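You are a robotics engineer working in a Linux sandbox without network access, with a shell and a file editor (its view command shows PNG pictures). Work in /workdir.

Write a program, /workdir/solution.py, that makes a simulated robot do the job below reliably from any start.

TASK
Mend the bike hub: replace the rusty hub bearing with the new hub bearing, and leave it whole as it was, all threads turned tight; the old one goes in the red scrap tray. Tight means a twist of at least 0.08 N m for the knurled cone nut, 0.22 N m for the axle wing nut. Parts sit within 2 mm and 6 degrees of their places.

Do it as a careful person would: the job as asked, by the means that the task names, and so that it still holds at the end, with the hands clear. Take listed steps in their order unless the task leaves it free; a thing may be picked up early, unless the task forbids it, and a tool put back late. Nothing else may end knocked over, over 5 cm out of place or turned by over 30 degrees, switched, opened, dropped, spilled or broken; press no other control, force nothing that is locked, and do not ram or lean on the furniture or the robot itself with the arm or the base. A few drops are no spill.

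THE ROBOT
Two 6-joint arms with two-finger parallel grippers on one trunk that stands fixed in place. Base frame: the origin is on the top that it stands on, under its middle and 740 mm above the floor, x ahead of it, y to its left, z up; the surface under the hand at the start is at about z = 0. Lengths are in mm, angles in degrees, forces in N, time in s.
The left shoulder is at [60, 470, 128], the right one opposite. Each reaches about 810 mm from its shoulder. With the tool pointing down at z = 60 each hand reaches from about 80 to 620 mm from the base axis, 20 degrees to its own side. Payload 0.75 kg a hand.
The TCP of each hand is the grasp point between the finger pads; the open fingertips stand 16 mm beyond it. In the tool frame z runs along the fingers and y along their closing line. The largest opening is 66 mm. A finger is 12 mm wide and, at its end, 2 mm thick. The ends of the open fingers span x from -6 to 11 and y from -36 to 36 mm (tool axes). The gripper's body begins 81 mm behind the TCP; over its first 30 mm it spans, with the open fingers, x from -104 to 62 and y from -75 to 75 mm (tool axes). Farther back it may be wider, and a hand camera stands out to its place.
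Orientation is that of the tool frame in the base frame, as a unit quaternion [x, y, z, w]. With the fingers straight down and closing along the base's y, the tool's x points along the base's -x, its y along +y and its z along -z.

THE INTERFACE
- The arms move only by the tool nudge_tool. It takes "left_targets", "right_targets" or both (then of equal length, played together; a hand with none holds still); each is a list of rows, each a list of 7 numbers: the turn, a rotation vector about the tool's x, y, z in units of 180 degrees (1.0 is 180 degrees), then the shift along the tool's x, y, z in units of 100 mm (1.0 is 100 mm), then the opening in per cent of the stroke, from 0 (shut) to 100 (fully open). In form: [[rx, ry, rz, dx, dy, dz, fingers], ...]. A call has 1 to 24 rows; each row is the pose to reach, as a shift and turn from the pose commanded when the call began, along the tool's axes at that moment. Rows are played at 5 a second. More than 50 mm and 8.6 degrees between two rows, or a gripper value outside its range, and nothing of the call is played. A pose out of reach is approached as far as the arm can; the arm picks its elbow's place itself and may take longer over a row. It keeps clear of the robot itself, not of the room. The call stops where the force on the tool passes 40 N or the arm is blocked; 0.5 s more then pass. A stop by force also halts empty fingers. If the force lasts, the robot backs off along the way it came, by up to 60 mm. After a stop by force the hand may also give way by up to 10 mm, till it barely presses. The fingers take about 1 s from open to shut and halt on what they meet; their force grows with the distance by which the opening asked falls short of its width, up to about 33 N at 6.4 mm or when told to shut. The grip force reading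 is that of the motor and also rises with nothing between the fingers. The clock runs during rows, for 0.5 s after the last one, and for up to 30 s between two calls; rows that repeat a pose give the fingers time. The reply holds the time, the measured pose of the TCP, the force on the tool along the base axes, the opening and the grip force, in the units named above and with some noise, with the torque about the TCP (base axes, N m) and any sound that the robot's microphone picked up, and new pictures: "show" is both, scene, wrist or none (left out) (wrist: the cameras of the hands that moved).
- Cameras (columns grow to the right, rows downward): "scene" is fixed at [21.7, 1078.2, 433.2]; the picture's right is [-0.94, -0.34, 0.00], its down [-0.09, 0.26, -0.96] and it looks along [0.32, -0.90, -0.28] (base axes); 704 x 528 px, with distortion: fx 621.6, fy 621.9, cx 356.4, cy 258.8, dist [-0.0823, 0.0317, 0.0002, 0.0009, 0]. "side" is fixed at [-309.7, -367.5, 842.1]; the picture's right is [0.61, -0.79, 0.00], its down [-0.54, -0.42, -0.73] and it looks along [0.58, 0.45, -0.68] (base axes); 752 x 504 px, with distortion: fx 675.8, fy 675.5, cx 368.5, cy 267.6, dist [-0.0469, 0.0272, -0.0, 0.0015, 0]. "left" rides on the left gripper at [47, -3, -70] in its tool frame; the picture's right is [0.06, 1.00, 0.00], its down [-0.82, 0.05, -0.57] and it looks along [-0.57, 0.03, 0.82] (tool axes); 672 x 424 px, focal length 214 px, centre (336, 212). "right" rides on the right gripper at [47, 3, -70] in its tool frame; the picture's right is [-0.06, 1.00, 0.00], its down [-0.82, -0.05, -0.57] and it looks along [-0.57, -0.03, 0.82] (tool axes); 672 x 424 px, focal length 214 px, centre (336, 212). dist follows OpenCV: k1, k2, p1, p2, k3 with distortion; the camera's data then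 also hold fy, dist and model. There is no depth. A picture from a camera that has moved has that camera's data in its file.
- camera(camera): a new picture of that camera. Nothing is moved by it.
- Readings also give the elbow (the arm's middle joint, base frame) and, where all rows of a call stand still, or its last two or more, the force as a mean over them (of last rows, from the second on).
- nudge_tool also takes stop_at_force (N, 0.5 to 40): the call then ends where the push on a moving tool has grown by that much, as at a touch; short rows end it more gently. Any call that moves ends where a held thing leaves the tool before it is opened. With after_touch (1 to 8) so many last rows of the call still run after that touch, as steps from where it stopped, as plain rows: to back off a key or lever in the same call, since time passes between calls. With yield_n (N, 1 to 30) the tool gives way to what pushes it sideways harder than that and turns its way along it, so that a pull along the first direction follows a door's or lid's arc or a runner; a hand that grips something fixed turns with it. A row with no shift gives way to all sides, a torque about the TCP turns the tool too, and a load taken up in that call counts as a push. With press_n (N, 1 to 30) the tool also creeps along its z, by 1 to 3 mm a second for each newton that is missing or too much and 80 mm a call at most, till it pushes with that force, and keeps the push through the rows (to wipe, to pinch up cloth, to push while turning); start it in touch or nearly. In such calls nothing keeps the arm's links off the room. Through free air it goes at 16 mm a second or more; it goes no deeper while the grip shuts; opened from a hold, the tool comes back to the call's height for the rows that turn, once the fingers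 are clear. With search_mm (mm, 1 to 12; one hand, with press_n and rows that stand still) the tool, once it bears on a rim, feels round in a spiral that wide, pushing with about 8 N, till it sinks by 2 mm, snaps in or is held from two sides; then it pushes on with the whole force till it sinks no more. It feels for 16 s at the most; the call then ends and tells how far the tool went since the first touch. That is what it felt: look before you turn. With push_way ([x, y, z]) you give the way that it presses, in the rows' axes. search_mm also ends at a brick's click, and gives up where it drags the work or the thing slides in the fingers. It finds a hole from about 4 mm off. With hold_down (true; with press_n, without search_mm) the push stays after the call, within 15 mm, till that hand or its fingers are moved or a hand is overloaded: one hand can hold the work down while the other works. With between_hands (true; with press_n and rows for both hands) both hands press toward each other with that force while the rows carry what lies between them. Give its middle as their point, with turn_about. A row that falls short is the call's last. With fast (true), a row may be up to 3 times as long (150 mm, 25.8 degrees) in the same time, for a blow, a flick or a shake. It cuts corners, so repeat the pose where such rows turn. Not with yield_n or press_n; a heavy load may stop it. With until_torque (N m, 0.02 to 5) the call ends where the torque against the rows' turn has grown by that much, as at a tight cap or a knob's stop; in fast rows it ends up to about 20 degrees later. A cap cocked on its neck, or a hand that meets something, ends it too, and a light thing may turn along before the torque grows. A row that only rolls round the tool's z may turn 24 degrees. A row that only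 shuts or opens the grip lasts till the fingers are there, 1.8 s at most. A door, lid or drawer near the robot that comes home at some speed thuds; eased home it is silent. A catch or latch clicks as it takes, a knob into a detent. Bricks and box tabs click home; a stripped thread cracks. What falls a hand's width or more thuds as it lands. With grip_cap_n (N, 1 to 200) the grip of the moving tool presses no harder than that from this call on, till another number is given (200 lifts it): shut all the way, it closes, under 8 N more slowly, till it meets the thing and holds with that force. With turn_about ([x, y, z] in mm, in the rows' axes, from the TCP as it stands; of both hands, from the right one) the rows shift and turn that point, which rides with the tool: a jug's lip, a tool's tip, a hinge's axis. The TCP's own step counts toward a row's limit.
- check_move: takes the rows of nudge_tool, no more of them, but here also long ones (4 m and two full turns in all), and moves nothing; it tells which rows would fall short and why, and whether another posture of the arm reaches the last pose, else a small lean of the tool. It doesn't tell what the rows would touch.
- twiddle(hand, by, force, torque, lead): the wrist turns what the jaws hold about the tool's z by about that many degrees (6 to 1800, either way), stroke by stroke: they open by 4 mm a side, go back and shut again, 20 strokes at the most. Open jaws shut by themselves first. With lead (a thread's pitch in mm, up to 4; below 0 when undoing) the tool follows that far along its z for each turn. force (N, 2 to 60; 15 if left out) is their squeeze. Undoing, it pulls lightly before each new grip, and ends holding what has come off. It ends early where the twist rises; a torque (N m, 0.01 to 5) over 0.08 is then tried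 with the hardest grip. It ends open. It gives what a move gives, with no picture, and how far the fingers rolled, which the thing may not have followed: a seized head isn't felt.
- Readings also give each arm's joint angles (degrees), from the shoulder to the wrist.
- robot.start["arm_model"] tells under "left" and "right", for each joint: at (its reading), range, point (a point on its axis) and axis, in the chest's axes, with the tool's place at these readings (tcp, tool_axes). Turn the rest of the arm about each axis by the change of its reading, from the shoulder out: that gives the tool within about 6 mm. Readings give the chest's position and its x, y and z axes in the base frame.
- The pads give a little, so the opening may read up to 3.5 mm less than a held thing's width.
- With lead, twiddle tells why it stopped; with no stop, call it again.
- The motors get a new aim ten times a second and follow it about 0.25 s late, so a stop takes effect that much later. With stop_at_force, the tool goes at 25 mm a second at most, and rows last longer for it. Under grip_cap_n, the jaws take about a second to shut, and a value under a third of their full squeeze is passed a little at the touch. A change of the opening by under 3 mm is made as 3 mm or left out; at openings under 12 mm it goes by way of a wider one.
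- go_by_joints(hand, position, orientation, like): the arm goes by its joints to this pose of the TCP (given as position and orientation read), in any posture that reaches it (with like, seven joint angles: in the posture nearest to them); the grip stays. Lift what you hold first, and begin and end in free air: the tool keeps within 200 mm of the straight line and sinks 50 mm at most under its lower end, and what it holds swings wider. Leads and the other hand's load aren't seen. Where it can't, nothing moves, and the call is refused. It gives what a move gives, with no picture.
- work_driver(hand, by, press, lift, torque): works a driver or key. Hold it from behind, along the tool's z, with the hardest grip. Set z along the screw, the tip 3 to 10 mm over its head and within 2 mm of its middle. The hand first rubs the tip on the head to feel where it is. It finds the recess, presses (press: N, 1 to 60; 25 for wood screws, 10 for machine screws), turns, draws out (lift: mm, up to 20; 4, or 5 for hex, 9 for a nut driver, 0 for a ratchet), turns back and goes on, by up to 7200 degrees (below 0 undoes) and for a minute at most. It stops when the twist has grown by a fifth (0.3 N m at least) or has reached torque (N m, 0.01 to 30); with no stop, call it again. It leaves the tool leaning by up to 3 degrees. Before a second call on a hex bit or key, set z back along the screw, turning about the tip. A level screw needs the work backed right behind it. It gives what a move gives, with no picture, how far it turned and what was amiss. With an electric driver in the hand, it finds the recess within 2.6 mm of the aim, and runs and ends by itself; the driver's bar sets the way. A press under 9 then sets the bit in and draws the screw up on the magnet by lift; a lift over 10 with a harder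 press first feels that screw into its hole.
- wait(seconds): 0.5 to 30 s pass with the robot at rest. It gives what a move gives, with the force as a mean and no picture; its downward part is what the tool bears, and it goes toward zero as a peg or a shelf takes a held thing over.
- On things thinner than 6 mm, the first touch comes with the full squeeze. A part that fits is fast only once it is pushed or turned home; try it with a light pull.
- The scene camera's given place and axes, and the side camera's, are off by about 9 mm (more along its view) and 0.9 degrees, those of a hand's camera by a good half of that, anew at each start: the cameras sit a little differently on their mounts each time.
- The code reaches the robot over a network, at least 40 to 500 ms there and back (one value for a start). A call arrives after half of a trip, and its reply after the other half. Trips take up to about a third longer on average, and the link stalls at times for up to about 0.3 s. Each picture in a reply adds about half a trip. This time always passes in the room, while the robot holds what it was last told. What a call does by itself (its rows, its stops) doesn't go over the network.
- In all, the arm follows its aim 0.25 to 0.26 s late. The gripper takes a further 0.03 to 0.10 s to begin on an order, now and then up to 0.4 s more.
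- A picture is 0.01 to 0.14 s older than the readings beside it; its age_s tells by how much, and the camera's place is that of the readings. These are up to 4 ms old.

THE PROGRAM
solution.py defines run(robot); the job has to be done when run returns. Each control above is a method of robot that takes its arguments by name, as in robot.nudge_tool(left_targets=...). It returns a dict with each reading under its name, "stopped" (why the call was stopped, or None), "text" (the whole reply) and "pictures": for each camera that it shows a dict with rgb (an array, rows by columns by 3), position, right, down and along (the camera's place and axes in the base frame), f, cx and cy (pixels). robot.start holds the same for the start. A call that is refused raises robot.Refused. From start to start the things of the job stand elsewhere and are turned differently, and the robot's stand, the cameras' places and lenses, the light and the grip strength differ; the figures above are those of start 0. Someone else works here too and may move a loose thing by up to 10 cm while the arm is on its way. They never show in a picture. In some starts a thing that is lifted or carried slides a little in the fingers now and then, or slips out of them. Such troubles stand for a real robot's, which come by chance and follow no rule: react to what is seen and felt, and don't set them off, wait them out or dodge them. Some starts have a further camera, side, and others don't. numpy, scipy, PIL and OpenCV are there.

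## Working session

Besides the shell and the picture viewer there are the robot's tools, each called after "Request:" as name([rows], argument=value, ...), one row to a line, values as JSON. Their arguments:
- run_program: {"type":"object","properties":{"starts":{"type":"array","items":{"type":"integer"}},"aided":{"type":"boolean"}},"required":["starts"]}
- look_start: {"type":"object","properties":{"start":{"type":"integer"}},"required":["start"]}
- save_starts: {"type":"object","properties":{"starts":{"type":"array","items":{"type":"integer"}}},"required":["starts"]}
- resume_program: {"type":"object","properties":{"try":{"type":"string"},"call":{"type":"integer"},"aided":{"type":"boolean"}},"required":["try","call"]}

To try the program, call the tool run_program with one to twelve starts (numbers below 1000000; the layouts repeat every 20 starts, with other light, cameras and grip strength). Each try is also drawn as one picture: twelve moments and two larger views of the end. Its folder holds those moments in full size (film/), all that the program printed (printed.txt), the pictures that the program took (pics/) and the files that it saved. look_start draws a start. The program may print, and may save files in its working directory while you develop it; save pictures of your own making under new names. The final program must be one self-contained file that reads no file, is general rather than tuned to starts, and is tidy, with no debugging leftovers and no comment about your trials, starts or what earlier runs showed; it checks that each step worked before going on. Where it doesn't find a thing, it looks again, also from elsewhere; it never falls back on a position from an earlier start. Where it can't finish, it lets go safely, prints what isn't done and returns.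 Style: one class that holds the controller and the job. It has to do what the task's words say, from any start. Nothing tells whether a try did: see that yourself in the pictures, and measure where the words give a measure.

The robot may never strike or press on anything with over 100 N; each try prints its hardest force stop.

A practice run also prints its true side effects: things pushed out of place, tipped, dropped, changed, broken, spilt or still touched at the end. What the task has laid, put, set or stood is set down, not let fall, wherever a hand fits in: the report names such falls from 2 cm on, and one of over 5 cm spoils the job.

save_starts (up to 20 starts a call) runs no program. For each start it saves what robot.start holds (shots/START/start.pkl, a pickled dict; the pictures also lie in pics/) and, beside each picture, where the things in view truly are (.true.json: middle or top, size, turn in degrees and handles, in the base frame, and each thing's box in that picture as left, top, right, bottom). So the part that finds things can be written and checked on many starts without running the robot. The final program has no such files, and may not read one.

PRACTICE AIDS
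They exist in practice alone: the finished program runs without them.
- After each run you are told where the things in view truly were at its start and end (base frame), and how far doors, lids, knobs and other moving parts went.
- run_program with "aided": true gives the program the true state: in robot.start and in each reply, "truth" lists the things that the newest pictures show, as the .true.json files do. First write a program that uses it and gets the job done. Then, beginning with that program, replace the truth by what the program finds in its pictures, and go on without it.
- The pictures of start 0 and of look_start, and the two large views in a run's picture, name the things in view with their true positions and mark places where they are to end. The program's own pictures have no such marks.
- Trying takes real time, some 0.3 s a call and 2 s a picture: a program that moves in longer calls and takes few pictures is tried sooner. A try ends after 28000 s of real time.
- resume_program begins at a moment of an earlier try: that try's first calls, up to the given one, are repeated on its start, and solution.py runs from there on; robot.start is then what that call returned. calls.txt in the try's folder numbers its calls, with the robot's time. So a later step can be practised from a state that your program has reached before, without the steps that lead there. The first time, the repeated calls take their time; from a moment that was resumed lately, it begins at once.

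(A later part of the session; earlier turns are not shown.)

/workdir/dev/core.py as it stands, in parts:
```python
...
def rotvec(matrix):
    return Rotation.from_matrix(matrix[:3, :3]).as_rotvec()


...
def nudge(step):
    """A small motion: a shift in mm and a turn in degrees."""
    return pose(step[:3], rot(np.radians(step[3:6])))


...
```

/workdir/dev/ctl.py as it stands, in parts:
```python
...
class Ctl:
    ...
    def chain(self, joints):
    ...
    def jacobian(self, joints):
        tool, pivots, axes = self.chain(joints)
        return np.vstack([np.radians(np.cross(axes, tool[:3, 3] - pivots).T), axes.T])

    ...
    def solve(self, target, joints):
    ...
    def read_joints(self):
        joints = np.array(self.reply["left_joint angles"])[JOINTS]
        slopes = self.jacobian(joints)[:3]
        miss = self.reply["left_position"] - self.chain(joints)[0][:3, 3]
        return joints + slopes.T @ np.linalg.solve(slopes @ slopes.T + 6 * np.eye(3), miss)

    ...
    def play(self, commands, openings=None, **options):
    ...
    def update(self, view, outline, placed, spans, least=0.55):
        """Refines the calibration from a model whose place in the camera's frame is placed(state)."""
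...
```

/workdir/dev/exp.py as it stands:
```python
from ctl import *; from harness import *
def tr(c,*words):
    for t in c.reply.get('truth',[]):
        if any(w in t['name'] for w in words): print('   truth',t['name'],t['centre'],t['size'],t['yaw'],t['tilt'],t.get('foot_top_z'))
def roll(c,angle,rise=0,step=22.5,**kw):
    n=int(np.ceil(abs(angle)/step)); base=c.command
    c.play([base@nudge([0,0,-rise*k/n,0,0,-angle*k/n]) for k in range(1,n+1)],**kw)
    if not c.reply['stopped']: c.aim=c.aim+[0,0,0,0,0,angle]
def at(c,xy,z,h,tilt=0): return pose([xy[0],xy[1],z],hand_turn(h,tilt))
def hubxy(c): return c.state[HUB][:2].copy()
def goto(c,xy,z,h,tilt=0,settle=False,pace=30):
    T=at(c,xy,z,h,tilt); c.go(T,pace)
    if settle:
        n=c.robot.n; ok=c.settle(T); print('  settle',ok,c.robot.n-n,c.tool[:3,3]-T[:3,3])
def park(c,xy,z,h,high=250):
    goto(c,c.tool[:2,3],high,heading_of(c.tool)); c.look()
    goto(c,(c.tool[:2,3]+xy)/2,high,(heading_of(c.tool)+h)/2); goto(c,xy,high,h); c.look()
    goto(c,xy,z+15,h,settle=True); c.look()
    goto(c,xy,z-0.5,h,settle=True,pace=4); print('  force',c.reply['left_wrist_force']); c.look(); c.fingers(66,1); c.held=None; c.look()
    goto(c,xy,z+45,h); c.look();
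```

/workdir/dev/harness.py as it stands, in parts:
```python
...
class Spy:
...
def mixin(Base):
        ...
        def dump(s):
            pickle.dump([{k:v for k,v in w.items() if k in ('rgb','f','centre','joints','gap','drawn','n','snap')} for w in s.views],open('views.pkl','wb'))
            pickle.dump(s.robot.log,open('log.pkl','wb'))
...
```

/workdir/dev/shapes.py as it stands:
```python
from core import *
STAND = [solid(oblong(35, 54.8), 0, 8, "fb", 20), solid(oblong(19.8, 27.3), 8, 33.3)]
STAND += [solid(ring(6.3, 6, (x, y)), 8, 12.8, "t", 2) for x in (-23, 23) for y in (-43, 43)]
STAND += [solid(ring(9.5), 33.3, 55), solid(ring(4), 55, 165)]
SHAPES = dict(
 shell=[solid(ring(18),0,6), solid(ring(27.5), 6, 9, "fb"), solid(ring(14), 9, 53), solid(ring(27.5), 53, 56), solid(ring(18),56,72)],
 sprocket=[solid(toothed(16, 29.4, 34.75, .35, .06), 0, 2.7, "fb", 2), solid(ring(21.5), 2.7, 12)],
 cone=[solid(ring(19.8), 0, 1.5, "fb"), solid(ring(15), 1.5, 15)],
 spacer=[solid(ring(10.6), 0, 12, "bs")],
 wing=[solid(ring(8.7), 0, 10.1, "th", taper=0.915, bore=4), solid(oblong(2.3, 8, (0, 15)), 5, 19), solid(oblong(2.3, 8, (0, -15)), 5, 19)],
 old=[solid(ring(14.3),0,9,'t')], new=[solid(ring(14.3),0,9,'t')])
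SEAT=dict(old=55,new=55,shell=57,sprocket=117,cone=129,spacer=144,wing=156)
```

View /workdir/tmp/a.png

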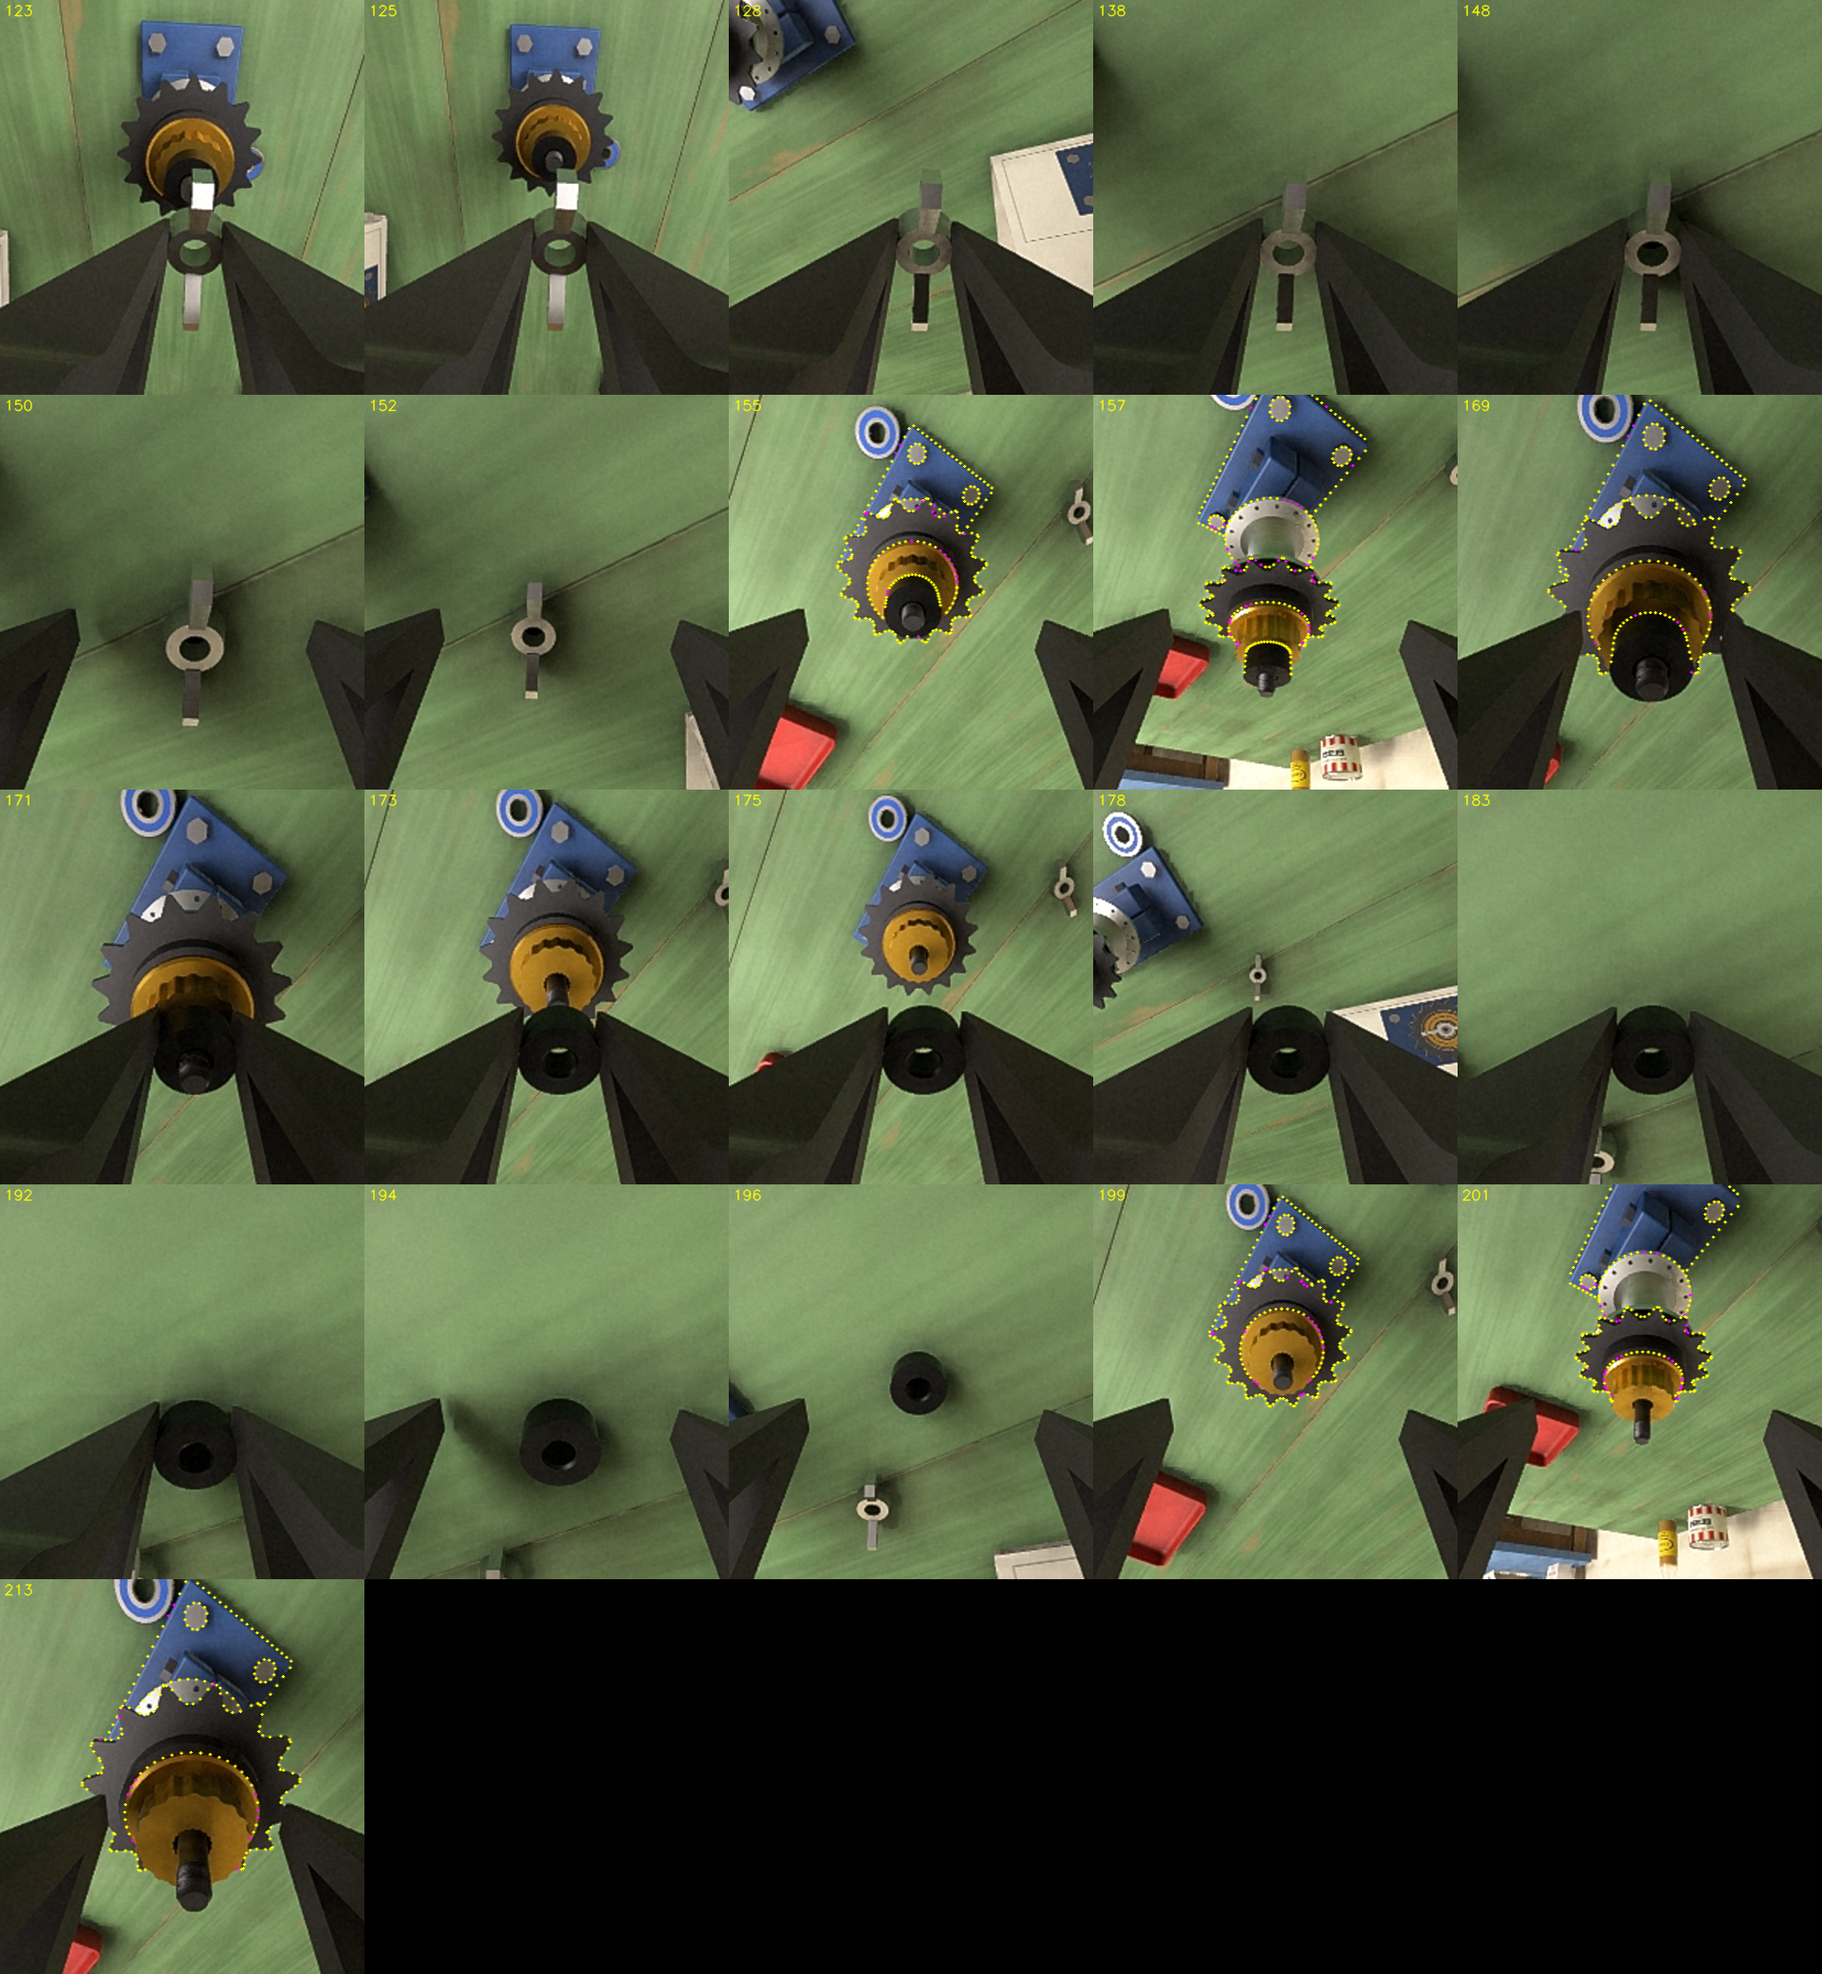

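```bash
cd /workdir; cat > tmp/fr.py <<'E'
import sys,pickle,glob; sys.path.insert(0,'/workdir/dev')
from ctl import *; import harness
run=sorted(glob.glob(f'runs/{sys.argv[1]}*'))[-1]
L=pickle.load(open(run+'/log.pkl','rb'))
c=Ctl.__new__(Ctl); c.__dict__.update(pickle.load(open(sys.argv[2],'rb')))
def ik(T,q):
    q=q.copy()
    for _ in range(20):
        t=c.chain(q)[0]; m=np.r_[T[:3,3]-t[:3,3],np.degrees(rotvec(T[:3,:3]@t[:3,:3].T))]; d=np.linalg.solve(c.jacobian(q),m); q+=d*min(1,20/np.abs(d).max())
    return q
cmd=c.command; q=c.joints
for n,k,kw,r in L:
    if k!='nudge_tool': continue
    rows=np.array(kw['left_targets']); Ts=[cmd@nudge(np.r_[w[3:6]*100,w[:3]*180]) for w in rows]; cmd=Ts[-1]
    c.reply=r; q1=c.read_joints(); pk=ik(Ts[-2] if len(Ts)>1 else Ts[-1],q1); la=ik(cmd,q1)
    print(n,len(rows),'moved',q1-q,'peak-q',(pk-q1),'last-q',la-q1,'q',q1.round(0)); q=q1
E
python3 tmp/fr.py 007 runs/006_start0/mark_121.pkl | cut -c1-230
```

```text
122 5 moved [ 0.02  0.01 -4.79 -0.09  4.9   0.  ] peak-q [-0.01  0.01 -0.78  0.24  0.54  0.02] last-q [-0.04 -0.54 -0.43  0.3   0.34 -0.03] q [ 62.  11.  79.   1.  88. 153.]
123 1 moved [-0.   -0.01  0.   -0.    0.01 -0.  ] peak-q [-0.03 -0.52 -0.43  0.3   0.33 -0.03] last-q [-0.03 -0.52 -0.43  0.3   0.33 -0.03] q [ 62.  11.  79.   1.  88. 153.]
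124 4 moved [ 0.06  0.35 -7.11  0.08  6.66 -0.1 ] peak-q [-0.16  0.3  -1.25  0.22  0.81 -0.15] last-q [-0.13 -0.25 -0.9   0.22  0.61 -0.03] q [ 62.  11.  72.   1.  94. 152.]
125 1 moved [ 0.01 -0.    0.    0.   -0.1   0.  ] peak-q [-0.13 -0.25 -0.9   0.22  0.71 -0.03] last-q [-0.13 -0.25 -0.9   0.22  0.71 -0.03] q [ 62.  11.  72.   1.  94. 152.]
126 11 moved [ -8.71  -1.71   2.48   0.09  -0.81 -68.4 ] peak-q [-0.13 -0.79 -0.7   0.17  0.77 -0.38] last-q [-0.01 -0.24 -1.05  0.16  0.89 -0.26] q [54. 10. 74.  1. 93. 84.]
127 11 moved [ -8.87   0.22  -0.57   0.31   0.41 -69.1 ] peak-q [-0.06  0.39 -1.28 -0.16  0.81  0.01] last-q [ 0.06 -0.16 -0.93 -0.15  0.61  0.13] q [45. 10. 74.  1. 94. 15.]
128 1 moved [-0.04 -0.01  0.01  0.08 -0.08  0.  ] peak-q [ 0.11 -0.15 -0.95 -0.23  0.7   0.13] last-q [ 0.11 -0.15 -0.95 -0.23  0.7   0.13] q [45. 10. 74.  1. 94. 15.]
129 10 moved [ -0.1    9.24  29.44  -0.1  -38.82   0.1 ] peak-q [ 0.11  0.12 -0.01 -0.18  0.32  0.08] last-q [ 0.14 -0.43 -0.36 -0.16  0.52  0.06] q [ 45.  19. 103.   1.  55.  15.]
130 5 moved [ 0.04  0.   -0.01 -0.08 -0.01 -0.2 ] peak-q [ 0.29 -0.01 -0.77 -0.37  0.84  0.45] last-q [ 0.2  -0.38 -0.49 -0.22  0.68  0.35] q [ 45.  19. 103.   1.  55.  15.]
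131 5 moved [ 0.11  0.12 -0.37 -0.2   0.61  0.3 ] peak-q [ 0.26 -0.09 -0.53 -0.32  0.38  0.3 ] last-q [ 0.16 -0.44 -0.25 -0.18  0.22  0.2 ] q [ 45.  19. 103.   1.  56.  15.]
132 5 moved [ 0.   -0.    0.01  0.   -0.09  0.  ] peak-q [ 0.21 -0.45 -0.   -0.37  0.42  0.28] last-q [ 0.18 -0.44 -0.21 -0.24  0.35  0.23] q [ 45.  19. 103.   1.  56.  15.]
133 5 moved [-0.01  0.02 -0.01 -0.2   0.19  0.3 ] peak-q [ 0.24 -0.47  0.04 -0.24  0.4   0.01] last-q [ 0.22 -0.46 -0.15 -0.11  0.24 -0.03] q [ 45.  19. 103.   1.  56.  15.]
134 5 moved [ 0.13 -0.06  0.06  0.01 -0.   -0.  ] peak-q [ 0.15 -0.49  0.04 -0.02  0.21 -0.24] last-q [ 0.11 -0.42 -0.16 -0.08  0.24 -0.15] q [ 45.  19. 103.   1.  56.  15.]
135 5 moved [ 0.    0.    0.02 -0.   -0.09 -0.2 ] peak-q [ 0.03 -0.3  -0.07 -0.    0.29 -0.16] last-q [ 0.08 -0.4  -0.16 -0.06  0.31 -0.06] q [ 45.  19. 103.   1.  56.  15.]
136 5 moved [0. 0. 0. 0. 0. 0.] peak-q [-0.01 -0.29 -0.1   0.03  0.42 -0.1 ] last-q [ 0.04 -0.38 -0.14 -0.03  0.35 -0.08] q [ 45.  19. 103.   1.  56.  15.]
137 5 moved [ 0.    0.01  0.   -0.   -0.   -0.  ] peak-q [-0.05 -0.28 -0.09  0.06  0.46 -0.11] last-q [-0.   -0.38 -0.13  0.    0.38 -0.09] q [ 45.  19. 103.   1.  56.  15.]
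138 1 moved [0. 0. 0. 0. 0. 0.] peak-q [-0.   -0.38 -0.13  0.    0.38 -0.09] last-q [-0.   -0.38 -0.13  0.    0.38 -0.09] q [ 45.  19. 103.   1.  56.  15.]
139 6 moved [ 0.01  1.45  0.58  0.1  -2.13 -0.2 ] peak-q [-0.02  0.3   0.58 -0.1  -0.21  0.1 ] last-q [-0.01 -0.25  0.23 -0.1  -0.01  0.11] q [ 45.  21. 103.   1.  53.  15.]
140 5 moved [-0.01 -0.04  0.03 -0.01 -0.37  0.  ] peak-q [-0.1   0.31  0.63 -0.16  0.04  0.29] last-q [-0.05 -0.13  0.35 -0.12  0.2   0.19] q [ 45.  21. 103.   1.  53.  15.]
141 5 moved [ 0.05 -0.   -0.   -0.12 -0.    0.5 ] peak-q [-0.18  0.41  0.78 -0.06  0.27 -0.13] last-q [-0.13 -0.03  0.5  -0.02  0.23 -0.23] q [ 45.  21. 103.   1.  53.  16.]
142 5 moved [-0.05 -0.01  0.01  0.12  0.01 -0.3 ] peak-q [-0.23  0.52  0.92 -0.02  0.28 -0.17] last-q [-0.15  0.08  0.64 -0.1   0.23 -0.08] q [ 45.  21. 103.   1.  53.  15.]
143 5 moved [ 0.    0.01  0.   -0.   -0.   -0.2 ] peak-q [-0.23  0.61  1.07 -0.16  0.29  0.09] last-q [-0.19  0.17  0.79 -0.12  0.25  0.11] q [ 45.  21. 103.   1.  53.  15.]
144 5 moved [ 0.   0.  -0.   0.  -0.   0.1] peak-q [-0.27  0.7   1.22 -0.17  0.31  0.19] last-q [-0.22  0.26  0.94 -0.14  0.27  0.09] q [ 45.  21. 103.   1.  53.  15.]
145 5 moved [-0.   -0.03  0.05  0.   -0.02  0.2 ] peak-q [-0.31  0.83  1.32 -0.19  0.35 -0.03] last-q [-0.26  0.39  1.04 -0.16  0.31 -0.08] q [ 45.  21. 103.   1.  53.  15.]
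146 5 moved [ 0.   -0.09  0.16 -0.   -0.26 -0.1 ] peak-q [-0.35  1.03  1.31 -0.21  0.66 -0.13] last-q [-0.3   0.59  1.03 -0.18  0.6  -0.04] q [ 45.  20. 104.   1.  53.  15.]
147 5 moved [-0.03 -0.03  0.05  0.09 -0.02 -0.1 ] peak-q [-0.36  1.21  1.3  -0.32  0.94  0.02] last-q [-0.31  0.77  1.05 -0.29  0.78  0.04] q [ 45.  20. 104.   1.  53.  15.]
148 1 moved [ 0.   0.  -0.   0.  -0.   0.1] peak-q [-0.31  0.77  1.05 -0.29  0.78 -0.06] last-q [-0.31  0.77  1.05 -0.29  0.78 -0.06] q [ 45.  20. 104.   1.  53.  15.]
149 1 moved [ 0.01 -0.05  0.02 -0.09 -0.01  0.1 ] peak-q [-0.32  0.81  1.03 -0.19  0.78 -0.16] last-q [-0.32  0.81  1.03 -0.19  0.78 -0.16] q [ 45.  20. 104.   1.  53.  15.]
150 1 moved [ 0.    0.01  0.   -0.   -0.   -0.  ] peak-q [-0.32  0.8   1.03 -0.19  0.79 -0.16] last-q [-0.32  0.8   1.03 -0.19  0.79 -0.16] q [ 45.  20. 104.   1.  53.  15.]
151 4 moved [-0.51 -2.66 -1.59 -0.1   7.63 -0.4 ] peak-q [ 0.22 -1.44 -0.92 -0.05  0.9   0.22] last-q [ 0.2  -0.89 -0.57 -0.07  0.7   0.23] q [ 44.  18. 102.   1.  60.  15.]
152 1 moved [-0.   -0.01 -0.    0.    0.    0.  ] peak-q [ 0.2  -0.88 -0.57 -0.07  0.7   0.23] last-q [ 0.2  -0.88 -0.57 -0.07  0.7   0.23] q [ 44.  18. 102.   1.  60.  15.]
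153 8 moved [ -0.21  -6.91 -22.87   0.09  29.88 -30.1 ] peak-q [ 0.51 -0.06 -1.47 -0.18  1.02  0.2 ] last-q [ 0.48 -0.55 -1.12 -0.17  0.82  0.32] q [ 44.  11.  79.   1.  90. -15.]
154 7 moved [18.05  1.18  0.41 -0.38 -1.78 17.7 ] peak-q [ 0.    0.34 -1.05  0.14  0.1   0.2 ] last-q [-0.12 -0.21 -0.7   0.17  0.3   0.08] q [62. 12. 80.  1. 89.  3.]
155 1 moved [-0.01 -0.01 -0.01 -0.   -0.   -0.  ] peak-q [-0.11 -0.2  -0.69  0.17  0.3   0.08] last-q [-0.11 -0.2  -0.69  0.17  0.3   0.08] q [62. 12. 80.  1. 89.  3.]
156 6 moved [  0.72 -25.77  36.52  -1.89 -36.37   1.8 ] peak-q [ 0.55 -0.72 -0.18 -0.15  0.56  0.48] last-q [ 0.43 -0.17 -0.53  0.03  0.76  0.36] q [ 63. -14. 116.  -1.  52.   4.]
157 1 moved [ 0.05  0.    0.01 -0.02  0.01  0.  ] peak-q [ 0.38 -0.17 -0.55  0.05  0.75  0.36] last-q [ 0.38 -0.17 -0.55  0.05  0.75  0.36] q [ 63. -14. 116.  -1.  52.   4.]
158 6 moved [ -0.79  25.24 -33.19   1.8   33.13  -1.6 ] peak-q [-0.25  0.86 -1.47  0.44  0.76 -0.28] last-q [-0.13  0.31 -1.12  0.26  0.56 -0.16] q [62. 11. 83.  0. 85.  3.]
159 1 moved [ 0.01  0.03 -0.34  0.    0.33  0.  ] peak-q [-0.14  0.28 -0.78  0.26  0.24 -0.16] last-q [-0.14  0.28 -0.78  0.26  0.24 -0.16] q [62. 12. 83.  0. 86.  3.]
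160 9 moved [-0.07  1.29  5.64  0.01 -6.94 -0.2 ] peak-q [-0.1   0.24  0.14  0.23  0.06  0.06] last-q [-0.09 -0.31 -0.21  0.23  0.26  0.05] q [62. 13. 88.  0. 79.  3.]
161 5 moved [ 0.03 -0.11  0.36  0.27 -0.65  0.1 ] peak-q [ 0.06 -0.79 -0.99  0.26  0.67  0.04] last-q [-0.03 -0.35 -0.71  0.12  0.83 -0.01] q [62. 13. 89.  1. 78.  3.]
162 5 moved [ 0.    0.   -0.02 -0.1   0.28 -0.  ] peak-q [ 0.13 -0.94 -1.12  0.4   0.86 -0.03] last-q [ 0.04 -0.5  -0.84  0.28  0.7  -0.02] q [62. 13. 88.  1. 78.  3.]
163 5 moved [ 0.11 -0.16 -0.09  0.1   0.09  0.1 ] peak-q [ 0.09 -0.93 -1.18  0.43  0.88 -0.14] last-q [-0.   -0.49 -0.9   0.28  0.72 -0.13] q [62. 13. 88.  1. 78.  3.]
164 5 moved [ 0.04 -0.04 -0.06  0.02  0.07  0.1 ] peak-q [-0.   -1.04 -1.27  0.44  0.82 -0.37] last-q [-0.02 -0.6  -0.99  0.33  0.7  -0.29] q [62. 13. 88.  1. 78.  3.]
165 5 moved [-0.   -0.3  -0.18  0.1   0.01 -0.4 ] peak-q [-0.03 -0.89 -1.23  0.37  0.75 -0.1 ] last-q [-0.02 -0.45 -0.95  0.28  0.71 -0.  ] q [62. 12. 88.  1. 78.  2.]
166 5 moved [-0.01  0.02 -0.67 -0.    0.31  0.  ] peak-q [-0.02 -0.91 -0.72  0.28  0.44  0.18] last-q [-0.02 -0.53 -0.44  0.28  0.41  0.09] q [62. 12. 87.  1. 79.  2.]
167 5 moved [ 0.05 -0.07 -0.02  0.02 -0.38  0.5 ] peak-q [-0.07 -0.97 -0.85  0.27  0.49 -0.23] last-q [-0.07 -0.54 -0.57  0.26  0.65 -0.32] q [62. 12. 87.  1. 78.  3.]
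168 5 moved [-0.01 -0.06  0.02 -0.01 -0.01 -0.2 ] peak-q [-0.11 -0.76 -1.01  0.24  0.81 -0.37] last-q [-0.08 -0.52 -0.73  0.26  0.71 -0.27] q [62. 12. 87.  1. 78.  3.]
169 1 moved [-0.   -0.01  0.01 -0.    0.01  0.  ] peak-q [-0.07 -0.52 -0.74  0.26  0.7  -0.27] last-q [-0.07 -0.52 -0.74  0.26  0.7  -0.27] q [62. 12. 87.  1. 78.  3.]
170 1 moved [-0.07 -0.11 -0.02  0.07 -0.01  0.  ] peak-q [-0.01 -0.41 -0.73  0.19  0.7  -0.27] last-q [-0.01 -0.41 -0.73  0.19  0.7  -0.27] q [62. 12. 87.  1. 78.  3.]
171 1 moved [ 0.01 -0.    0.    0.    0.    0.  ] peak-q [-0.01 -0.41 -0.73  0.19  0.7  -0.27] last-q [-0.01 -0.41 -0.73  0.19  0.7  -0.27] q [62. 12. 87.  1. 78.  3.]
172 11 moved [ 0.12 -0.61 -6.92  0.01  7.79 -0.2 ] peak-q [-0.   -0.72 -1.37  0.16  1.11  0.02] last-q [-0.03 -0.49 -1.02  0.17  0.91 -0.  ] q [62. 11. 81.  1. 86.  3.]
173 1 moved [ 0.01 -0.06  0.06  0.   -0.08  0.  ] peak-q [-0.04 -0.43 -1.08  0.16  0.99 -0.  ] last-q [-0.04 -0.43 -1.08  0.16  0.99 -0.  ] q [62. 11. 81.  1. 86.  3.]
174 4 moved [ 0.07 -0.05 -8.82 -0.02  9.11 -0.3 ] peak-q [ 0.03  0.34 -1.45  0.23  0.75  0.06] last-q [-0.04 -0.21 -1.1   0.2   0.55  0.18] q [62. 11. 72.  1. 95.  2.]
175 1 moved [-0.03  0.04 -0.1   0.03  0.08 -0.  ] peak-q [-0.02 -0.25 -1.    0.16  0.47  0.18] last-q [-0.02 -0.25 -1.    0.16  0.47  0.18] q [62. 11. 72.  1. 95.  2.]
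176 5 moved [-8.   -9.4  12.39  0.   -3.31  7.2 ] peak-q [ 0.01 -0.53 -1.01  0.24  0.65  0.17] last-q [ 0.13  0.02 -1.36  0.2   0.85  0.05] q [54.  2. 84.  1. 92.  9.]
177 5 moved [-9.41 -6.18  6.93  0.3  -1.2   5.8 ] peak-q [-0.2  -0.69 -0.44 -0.01  0.66 -0.01] last-q [-0.08 -0.14 -0.79 -0.06  0.86 -0.13] q [45. -4. 91.  1. 91. 15.]
178 1 moved [-0.01 -0.01  0.01 -0.    0.01  0.  ] peak-q [-0.07 -0.13 -0.8  -0.06  0.85 -0.13] last-q [-0.07 -0.13 -0.8  -0.06  0.85 -0.13] q [45. -4. 91.  1. 91. 15.]
179 10 moved [ -0.02  11.68  29.27  -0.11 -41.11   0.1 ] peak-q [-0.18  0.71 -0.53 -0.01  0.57 -0.2 ] last-q [-0.15  0.16 -0.88  0.02  0.77 -0.21] q [ 45.   7. 120.   1.  50.  15.]
180 5 moved [-0.1   0.17 -0.05 -0.    0.14 -0.1 ] peak-q [-0.17  0.58 -1.25 -0.24  0.87 -0.18] last-q [-0.1   0.14 -0.97 -0.1   0.71 -0.14] q [ 45.   8. 120.   1.  50.  15.]
181 5 moved [-0.03  0.15 -0.24 -0.01 -0.05 -0.  ] peak-q [-0.08  0.58 -1.16 -0.35  0.79 -0.09] last-q [-0.08  0.14 -0.88 -0.21  0.77 -0.12] q [ 45.   8. 120.   1.  50.  15.]
182 5 moved [ 0.01  0.51 -0.5  -0.19  0.19 -0.2 ] peak-q [-0.06  0.22 -0.81 -0.27  0.68  0.13] last-q [-0.08 -0.22 -0.53 -0.13  0.61  0.1 ] q [ 45.   8. 119.   1.  50.  15.]
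183 1 moved [ 0.    0.03 -0.05 -0.    0.02  0.  ] peak-q [-0.08 -0.25 -0.48 -0.13  0.59  0.1 ] last-q [-0.08 -0.25 -0.48 -0.13  0.59  0.1 ] q [ 45.   8. 119.   1.  50.  15.]
184 6 moved [-0.03  2.16  0.7  -0.17 -2.88  0.  ] peak-q [-0.07  0.08  0.15  0.04  0.33  0.1 ] last-q [-0.06 -0.47 -0.2   0.04  0.53  0.1 ] q [ 45.  10. 120.   1.  47.  15.]
185 5 moved [-0.01  0.    0.15  0.2  -0.33  0.1 ] peak-q [-0.02 -1.06  0.08  0.03  0.6   0.22] last-q [-0.04 -0.62 -0.2  -0.09  0.76  0.12] q [ 45.  10. 120.   1.  47.  15.]
186 5 moved [-0.02 -0.23  0.4  -0.11  0.01  0.  ] peak-q [ 0.03 -0.97 -0.17 -0.08  0.96  0.28] last-q [ 0.   -0.53 -0.45 -0.02  0.82  0.19] q [ 45.  10. 121.   1.  47.  15.]
187 5 moved [-0.08 -0.05  0.01  0.27 -0.11 -0.3 ] peak-q [ 0.15 -1.02 -0.62 -0.22  1.11  0.65] last-q [ 0.11 -0.58 -0.5  -0.26  0.99  0.56] q [ 45.  10. 121.   1.  47.  15.]
188 5 moved [ 0.03 -0.03 -0.02 -0.29  0.4   0.5 ] peak-q [ 0.23 -1.02 -0.67 -0.23  0.87  0.31] last-q [ 0.15 -0.62 -0.52 -0.09  0.71  0.21] q [ 45.  10. 121.   1.  47.  15.]
189 5 moved [ 0.1   0.01 -0.09  0.14 -0.1  -0.  ] peak-q [ 0.17 -1.01 -0.57 -0.14  0.56  0.14] last-q [ 0.1  -0.69 -0.46 -0.2   0.72  0.18] q [ 45.  10. 121.   1.  47.  15.]
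190 5 moved [ 0.03 -0.09 -0.   -0.23 -0.01  0.4 ] peak-q [ 0.08 -1.02 -0.39 -0.09  0.61 -0.29] last-q [ 0.07 -0.66 -0.44 -0.01  0.69 -0.25] q [ 45.  10. 121.   1.  47.  16.]
191 5 moved [ 0.02 -0.04  0.01  0.11 -0.18 -0.6 ] peak-q [ 0.03 -0.74 -0.38  0.1   0.77  0.1 ] last-q [ 0.04 -0.64 -0.44 -0.04  0.83  0.2 ] q [ 45.  10. 121.   1.  47.  15.]
192 1 moved [ 0.   -0.01 -0.01  0.   -0.01 -0.  ] peak-q [ 0.04 -0.63 -0.43 -0.04  0.84  0.2 ] last-q [ 0.04 -0.63 -0.43 -0.04  0.84  0.2 ] q [ 45.  10. 121.   1.  47.  15.]
193 1 moved [-0.02 -0.05  0.    0.19  0.18 -0.1 ] peak-q [ 0.06 -0.58 -0.43 -0.24  0.66  0.3 ] last-q [ 0.06 -0.58 -0.43 -0.24  0.66  0.3 ] q [ 45.  10. 121.   1.  47.  15.]
194 1 moved [ 0.   -0.01 -0.01  0.   -0.01 -0.  ] peak-q [ 0.06 -0.58 -0.41 -0.24  0.67  0.3 ] last-q [ 0.06 -0.58 -0.41 -0.24  0.67  0.3 ] q [ 45.  10. 121.   1.  47.  15.]
195 4 moved [ 0.03 -5.42 -2.9  -0.09  8.5  -0.  ] peak-q [ 0.07 -1.   -1.2  -0.1   1.01  0.27] last-q [ 0.05 -0.45 -0.85 -0.13  0.81  0.28] q [ 45.   5. 118.   1.  55.  15.]
196 1 moved [ 0.   -0.   -0.02  0.   -0.01 -0.  ] peak-q [ 0.05 -0.45 -0.83 -0.13  0.82  0.28] last-q [ 0.05 -0.45 -0.83 -0.13  0.82  0.28] q [ 45.   5. 118.   1.  55.  15.]
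197 8 moved [  0.05  -9.58 -22.38  -0.03  31.8  -30.  ] peak-q [ 0.12 -0.14 -1.7  -0.11  0.85  0.17] last-q [ 0.09  0.41 -1.35 -0.1   0.65  0.29] q [ 45.  -5.  95.   1.  87. -15.]
198 7 moved [ 17.49  15.78 -17.32  -0.3    1.6   17.7 ] peak-q [ 0.1   0.58 -0.91  0.13  0.43  0.09] last-q [-0.02  0.03 -0.56  0.16  0.23 -0.03] q [62. 11. 78.  1. 89.  3.]
199 1 moved [ 0.    0.01 -0.01  0.   -0.01 -0.  ] peak-q [-0.03  0.03 -0.55  0.15  0.24 -0.03] last-q [-0.03  0.03 -0.55  0.15  0.24 -0.03] q [62. 11. 78.  1. 89.  3.]
200 6 moved [  1.32 -25.52  36.46  -2.49 -36.15   2.3 ] peak-q [ 0.08 -0.74 -0.    0.42  0.22 -0.09] last-q [-0.04 -0.19 -0.35  0.6   0.42 -0.21] q [ 64. -15. 114.  -2.  53.   5.]
201 1 moved [-0.02 -0.03  0.04  0.09 -0.03 -0.  ] peak-q [-0.02 -0.16 -0.39  0.51  0.45 -0.21] last-q [-0.02 -0.16 -0.39  0.51  0.45 -0.21] q [ 64. -15. 114.  -2.  53.   5.]
202 6 moved [ -1.44  25.72 -33.58   2.43  33.31  -2.4 ] peak-q [-0.07  0.4  -0.9   0.3   0.42 -0.06] last-q [ 0.05 -0.15 -0.55  0.12  0.22  0.06] q [62. 11. 81.  1. 86.  3.]
203 1 moved [-0.01 -0.01 -0.    0.1  -0.09 -0.1 ] peak-q [ 0.06 -0.14 -0.55  0.03  0.31  0.16] last-q [ 0.06 -0.14 -0.55  0.03  0.31  0.16] q [62. 11. 81.  1. 86.  3.]
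204 11 moved [ 0.1   1.29  7.91 -0.3  -9.43  0.3 ] peak-q [-0.07  0.25 -0.08  0.32  0.38 -0.13] last-q [-0.06 -0.3  -0.43  0.32  0.58 -0.13] q [62. 12. 89.  0. 76.  3.]
205 5 moved [-0.07 -0.    0.3   0.47 -0.3  -0.3 ] peak-q [-0.16  0.29 -0.64  0.15  0.65 -0.02] last-q [-0.06 -0.15 -0.71  0.    0.81  0.07] q [62. 12. 89.  1. 76.  3.]
206 5 moved [ 0.04  0.02  0.   -0.28  0.44  0.4 ] peak-q [-0.19  0.42 -1.12  0.2   0.61 -0.2 ] last-q [-0.14 -0.02 -0.84  0.26  0.45 -0.27] q [62. 12. 89.  1. 77.  3.]
207 5 moved [-0.01  0.2  -0.31 -0.   -0.1  -0.  ] peak-q [-0.26  0.38 -0.94  0.51  0.25 -0.52] last-q [-0.19 -0.06 -0.66  0.37  0.41 -0.42] q [62. 12. 89.  1. 76.  3.]
208 5 moved [ 0.    0.01 -0.05  0.   -0.24 -0.1 ] peak-q [-0.32  0.37 -0.51  0.62  0.4  -0.56] last-q [-0.25 -0.01 -0.59  0.48  0.56 -0.47] q [62. 12. 89.  1. 76.  3.]
209 5 moved [-0.2   0.02  0.02  0.5   0.01 -0.4 ] peak-q [-0.17  0.38 -0.4   0.24  0.65 -0.26] last-q [-0.1   0.03 -0.57  0.09  0.59 -0.16] q [62. 12. 89.  1. 76.  2.]
210 5 moved [ 0.    0.04  0.14 -0.4   0.11  0.1 ] peak-q [ 0.    0.35 -0.54  0.21  0.56 -0.06] last-q [-0.06  0.05 -0.67  0.35  0.5  -0.16] q [62. 12. 89.  1. 76.  3.]
211 5 moved [ 0.08  0.01 -0.02 -0.01 -0.02 -0.  ] peak-q [-0.04  0.25 -0.81  0.54  0.44 -0.03] last-q [-0.09  0.07 -0.69  0.42  0.5  -0.1 ] q [62. 12. 89.  1. 76.  3.]
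212 5 moved [ 0.   -0.   -0.01  0.   -0.01 -0.1 ] peak-q [-0.09  0.25 -0.79  0.61  0.45  0.12] last-q [-0.09  0.1  -0.7   0.49  0.49  0.05] q [62. 12. 89.  1. 76.  2.]
213 1 moved [ 0.   -0.01 -0.02  0.   -0.   -0.  ] peak-q [-0.1   0.11 -0.68  0.48  0.49  0.05] last-q [-0.1   0.11 -0.68  0.48  0.49  0.05] q [62. 12. 89.  1. 76.  2.]
```

```bash
cd /workdir; echo /workdir/runs/004_start0/mark_17.pkl > resume.txt
cat > solution.py <<'E'
import sys; sys.path.insert(0,'/workdir/dev')
from exp import *
def run(robot):
    c=mixin(Ctl)(robot)
    try:
        q0=c.aim.copy(); rng=np.random.default_rng(0)
        def send(d,rows=2):
            c.play([c.chain(q0+d)[0]]*rows); print(np.array(d),'->',c.joints-q0, 'lag',d-(c.joints-q0),c.reply['t'])
        for j,amp in ((2,1.2),(5,0.6),(3,0.6)):
            for a in list(np.linspace(0,1,6)[1:])+list(np.linspace(1,-1,11)[1:])+[0]:
                d=np.zeros(6); d[j]=a*amp; send(d)
        for k in range(14):
            d=rng.uniform(-1,1,6)*[.4,1.2,1.2,.6,.6,.6]; send(d,4); 
            if k<4: send(d,1)
    finally: c.dump()
E
```

```text
(no output)
```

Request:
resume_program(try="004_start0", call=17)

```text
start 0: the program ran to its end; ended at 112 s after 66 calls; force stops 0; side effects: none; picture: runs/008_start0/film.png
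truly, at the start (base frame, mm): new hub bearing middle [209.0, 139.0, 5.0], turned 115.0 degrees; flanged hub shell middle [260.0, 100.0, 93.0], turned -90.0 degrees; three-lug sprocket middle [260.0, 100.0, 123.0], turned -90.0 degrees; axle spacer middle [260.0, 100.0, 150.0], turned -90.0 degrees; knurled cone nut middle [260.0, 100.0, 137.0], turned -90.0 degrees; axle wing nut middle [260.0, 100.0, 166.0], turned -90.0 degrees; scrap top [255.0, -190.0, 4.0], turned -90.0 degrees; red scrap tray middle [255.0, -190.0, 13.0], turned -90.0 degrees; bike hub leaflet middle [572.0, 400.0, 133.0], turned -104.0 degrees
truly, at the end (base frame, mm): new hub bearing middle [209.0, 139.0, 5.0], turned 115.0 degrees; flanged hub shell middle [260.0, 100.0, 93.0], turned -90.0 degrees; three-lug sprocket middle [260.0, 100.0, 123.0], turned -90.0 degrees; axle spacer middle [260.0, 100.0, 150.0], turned -90.0 degrees; knurled cone nut middle [260.0, 100.0, 137.0], turned -90.0 degrees; axle wing nut middle [260.0, 100.0, 166.0], turned -90.0 degrees; scrap top [255.0, -190.0, 4.0], turned -90.0 degrees; red scrap tray middle [255.0, -190.0, 13.0], turned -90.0 degrees; bike hub leaflet middle [572.0, 400.0, 133.0], turned -104.0 degrees
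   0.   0.  -0.6  0.   0. ] -> [ 0.02 -0.   -0.05 -0.47  0.18 -0.04] lag [-0.02  0.    0.05 -0.13 -0.18  0.04] 85.6
[0. 0. 0. 0. 0. 0.] -> [ 0.03  0.01 -0.05 -0.47  0.17 -0.04] lag [-0.03 -0.01  0.05  0.47 -0.17  0.04] 86.7
[ 0.11 -0.55 -1.1  -0.58  0.38  0.5 ] -> [ 0.07  0.01 -0.99 -0.69  0.55  0.46] lag [ 0.04 -0.56 -0.12  0.11 -0.17  0.04] 88.2
[ 0.11 -0.55 -1.1  -0.58  0.38  0.5 ] -> [ 0.08 -0.03 -0.97 -0.69  0.48  0.46] lag [ 0.03 -0.53 -0.13  0.11 -0.1   0.04] 89.1
[ 0.09  0.55  0.1   0.52  0.38 -0.6 ] -> [ 0.05  0.36 -0.41  0.24  0.35 -0.34] lag [ 0.04  0.19  0.52  0.28  0.03 -0.25] 90.7
[ 0.09  0.55  0.1   0.52  0.38 -0.6 ] -> [ 0.05  0.38 -0.38  0.24  0.37 -0.34] lag [ 0.04  0.18  0.49  0.28  0.01 -0.25] 91.5
[ 0.29 -1.12  0.55 -0.39  0.44  0.05] -> [ 0.2  -0.34  0.65 -0.48  0.3  -0.14] lag [ 0.08 -0.78 -0.1   0.09  0.14  0.19] 93.1
[ 0.29 -1.12  0.55 -0.39  0.44  0.05] -> [ 0.21 -0.37  0.7  -0.47  0.28 -0.14] lag [ 0.08 -0.75 -0.15  0.09  0.16  0.19] 94.0
[-0.16 -0.19 -1.13 -0.45  0.2   0.18] -> [ 0.09 -0.42 -0.32 -0.58  0.21  0.06] lag [-0.25  0.24 -0.81  0.13 -0.01  0.12] 95.5
[-0.16 -0.19 -1.13 -0.45  0.2   0.18] -> [ 0.08 -0.43 -0.35 -0.59  0.2   0.06] lag [-0.24  0.25 -0.78  0.14  0.01  0.12] 96.4
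[ 0.09 -0.28  1.19  0.58  0.22  0.18] -> [ 0.06 -0.39  1.71  0.2  -0.15  0.16] lag [ 0.03  0.11 -0.52  0.38  0.38  0.02] 98.0
[ 0.15 -0.27 -0.88  0.27  0.03 -0.23] -> [ 0.1  -0.4  -0.3   0.12  0.04 -0.14] lag [ 0.05  0.14 -0.57  0.14 -0.01 -0.08] 99.5
[-0.01  0.93  1.04 -0.17  0.09 -0.21] -> [ 0.02  0.18  1.44 -0.37 -0.32 -0.14] lag [-0.03  0.76 -0.4   0.2   0.4  -0.07] 101.0
[ 0.08 -0.39 -0.26  0.47 -0.33  0.15] -> [ 0.3  -0.03  1.12  0.12 -1.03  0.46] lag [-0.23 -0.36 -1.38  0.35  0.7  -0.31] 102.7
[-0.33  0.8   0.69 -0.31  0.45 -0.53] -> [ 0.09 -0.02  1.38 -0.29 -0.46 -0.34] lag [-0.42  0.82 -0.69 -0.03  0.92 -0.19] 104.2
[-0.13 -0.84 -0.12  0.36 -0.32 -0.54] -> [ 0.13 -0.04  0.64  0.03 -0.31 -0.34] lag [-0.26 -0.8  -0.76  0.32 -0.01 -0.19] 105.7
[-0.08 -0.72 -0.98  0.1  -0.24  0.21] -> [ 0.12 -0.12  0.06 -0.07 -0.4   0.16] lag [-0.19 -0.6  -1.04  0.17  0.16  0.05] 107.2
[-0.24  1.06 -0.32 -0.47  0.15  0.51] -> [ 0.1   0.54  0.04 -0.58  0.01  0.46] lag [-0.34  0.52 -0.37  0.1   0.15  0.06] 108.7
[-0.05  1.09 -0.   -0.09  0.14  0.59] -> [ 0.1   0.55  0.11 -0.58 -0.02  0.96] lag [-0.15  0.54 -0.11  0.49  0.17 -0.36] 110.2
[ 0.36 -0.1   0.62 -0.    0.04  0.34] -> [ 0.54  0.55  0.69 -0.46  0.06  1.06] lag [-0.19 -0.65 -0.07  0.45 -0.02 -0.71] 111.7
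```

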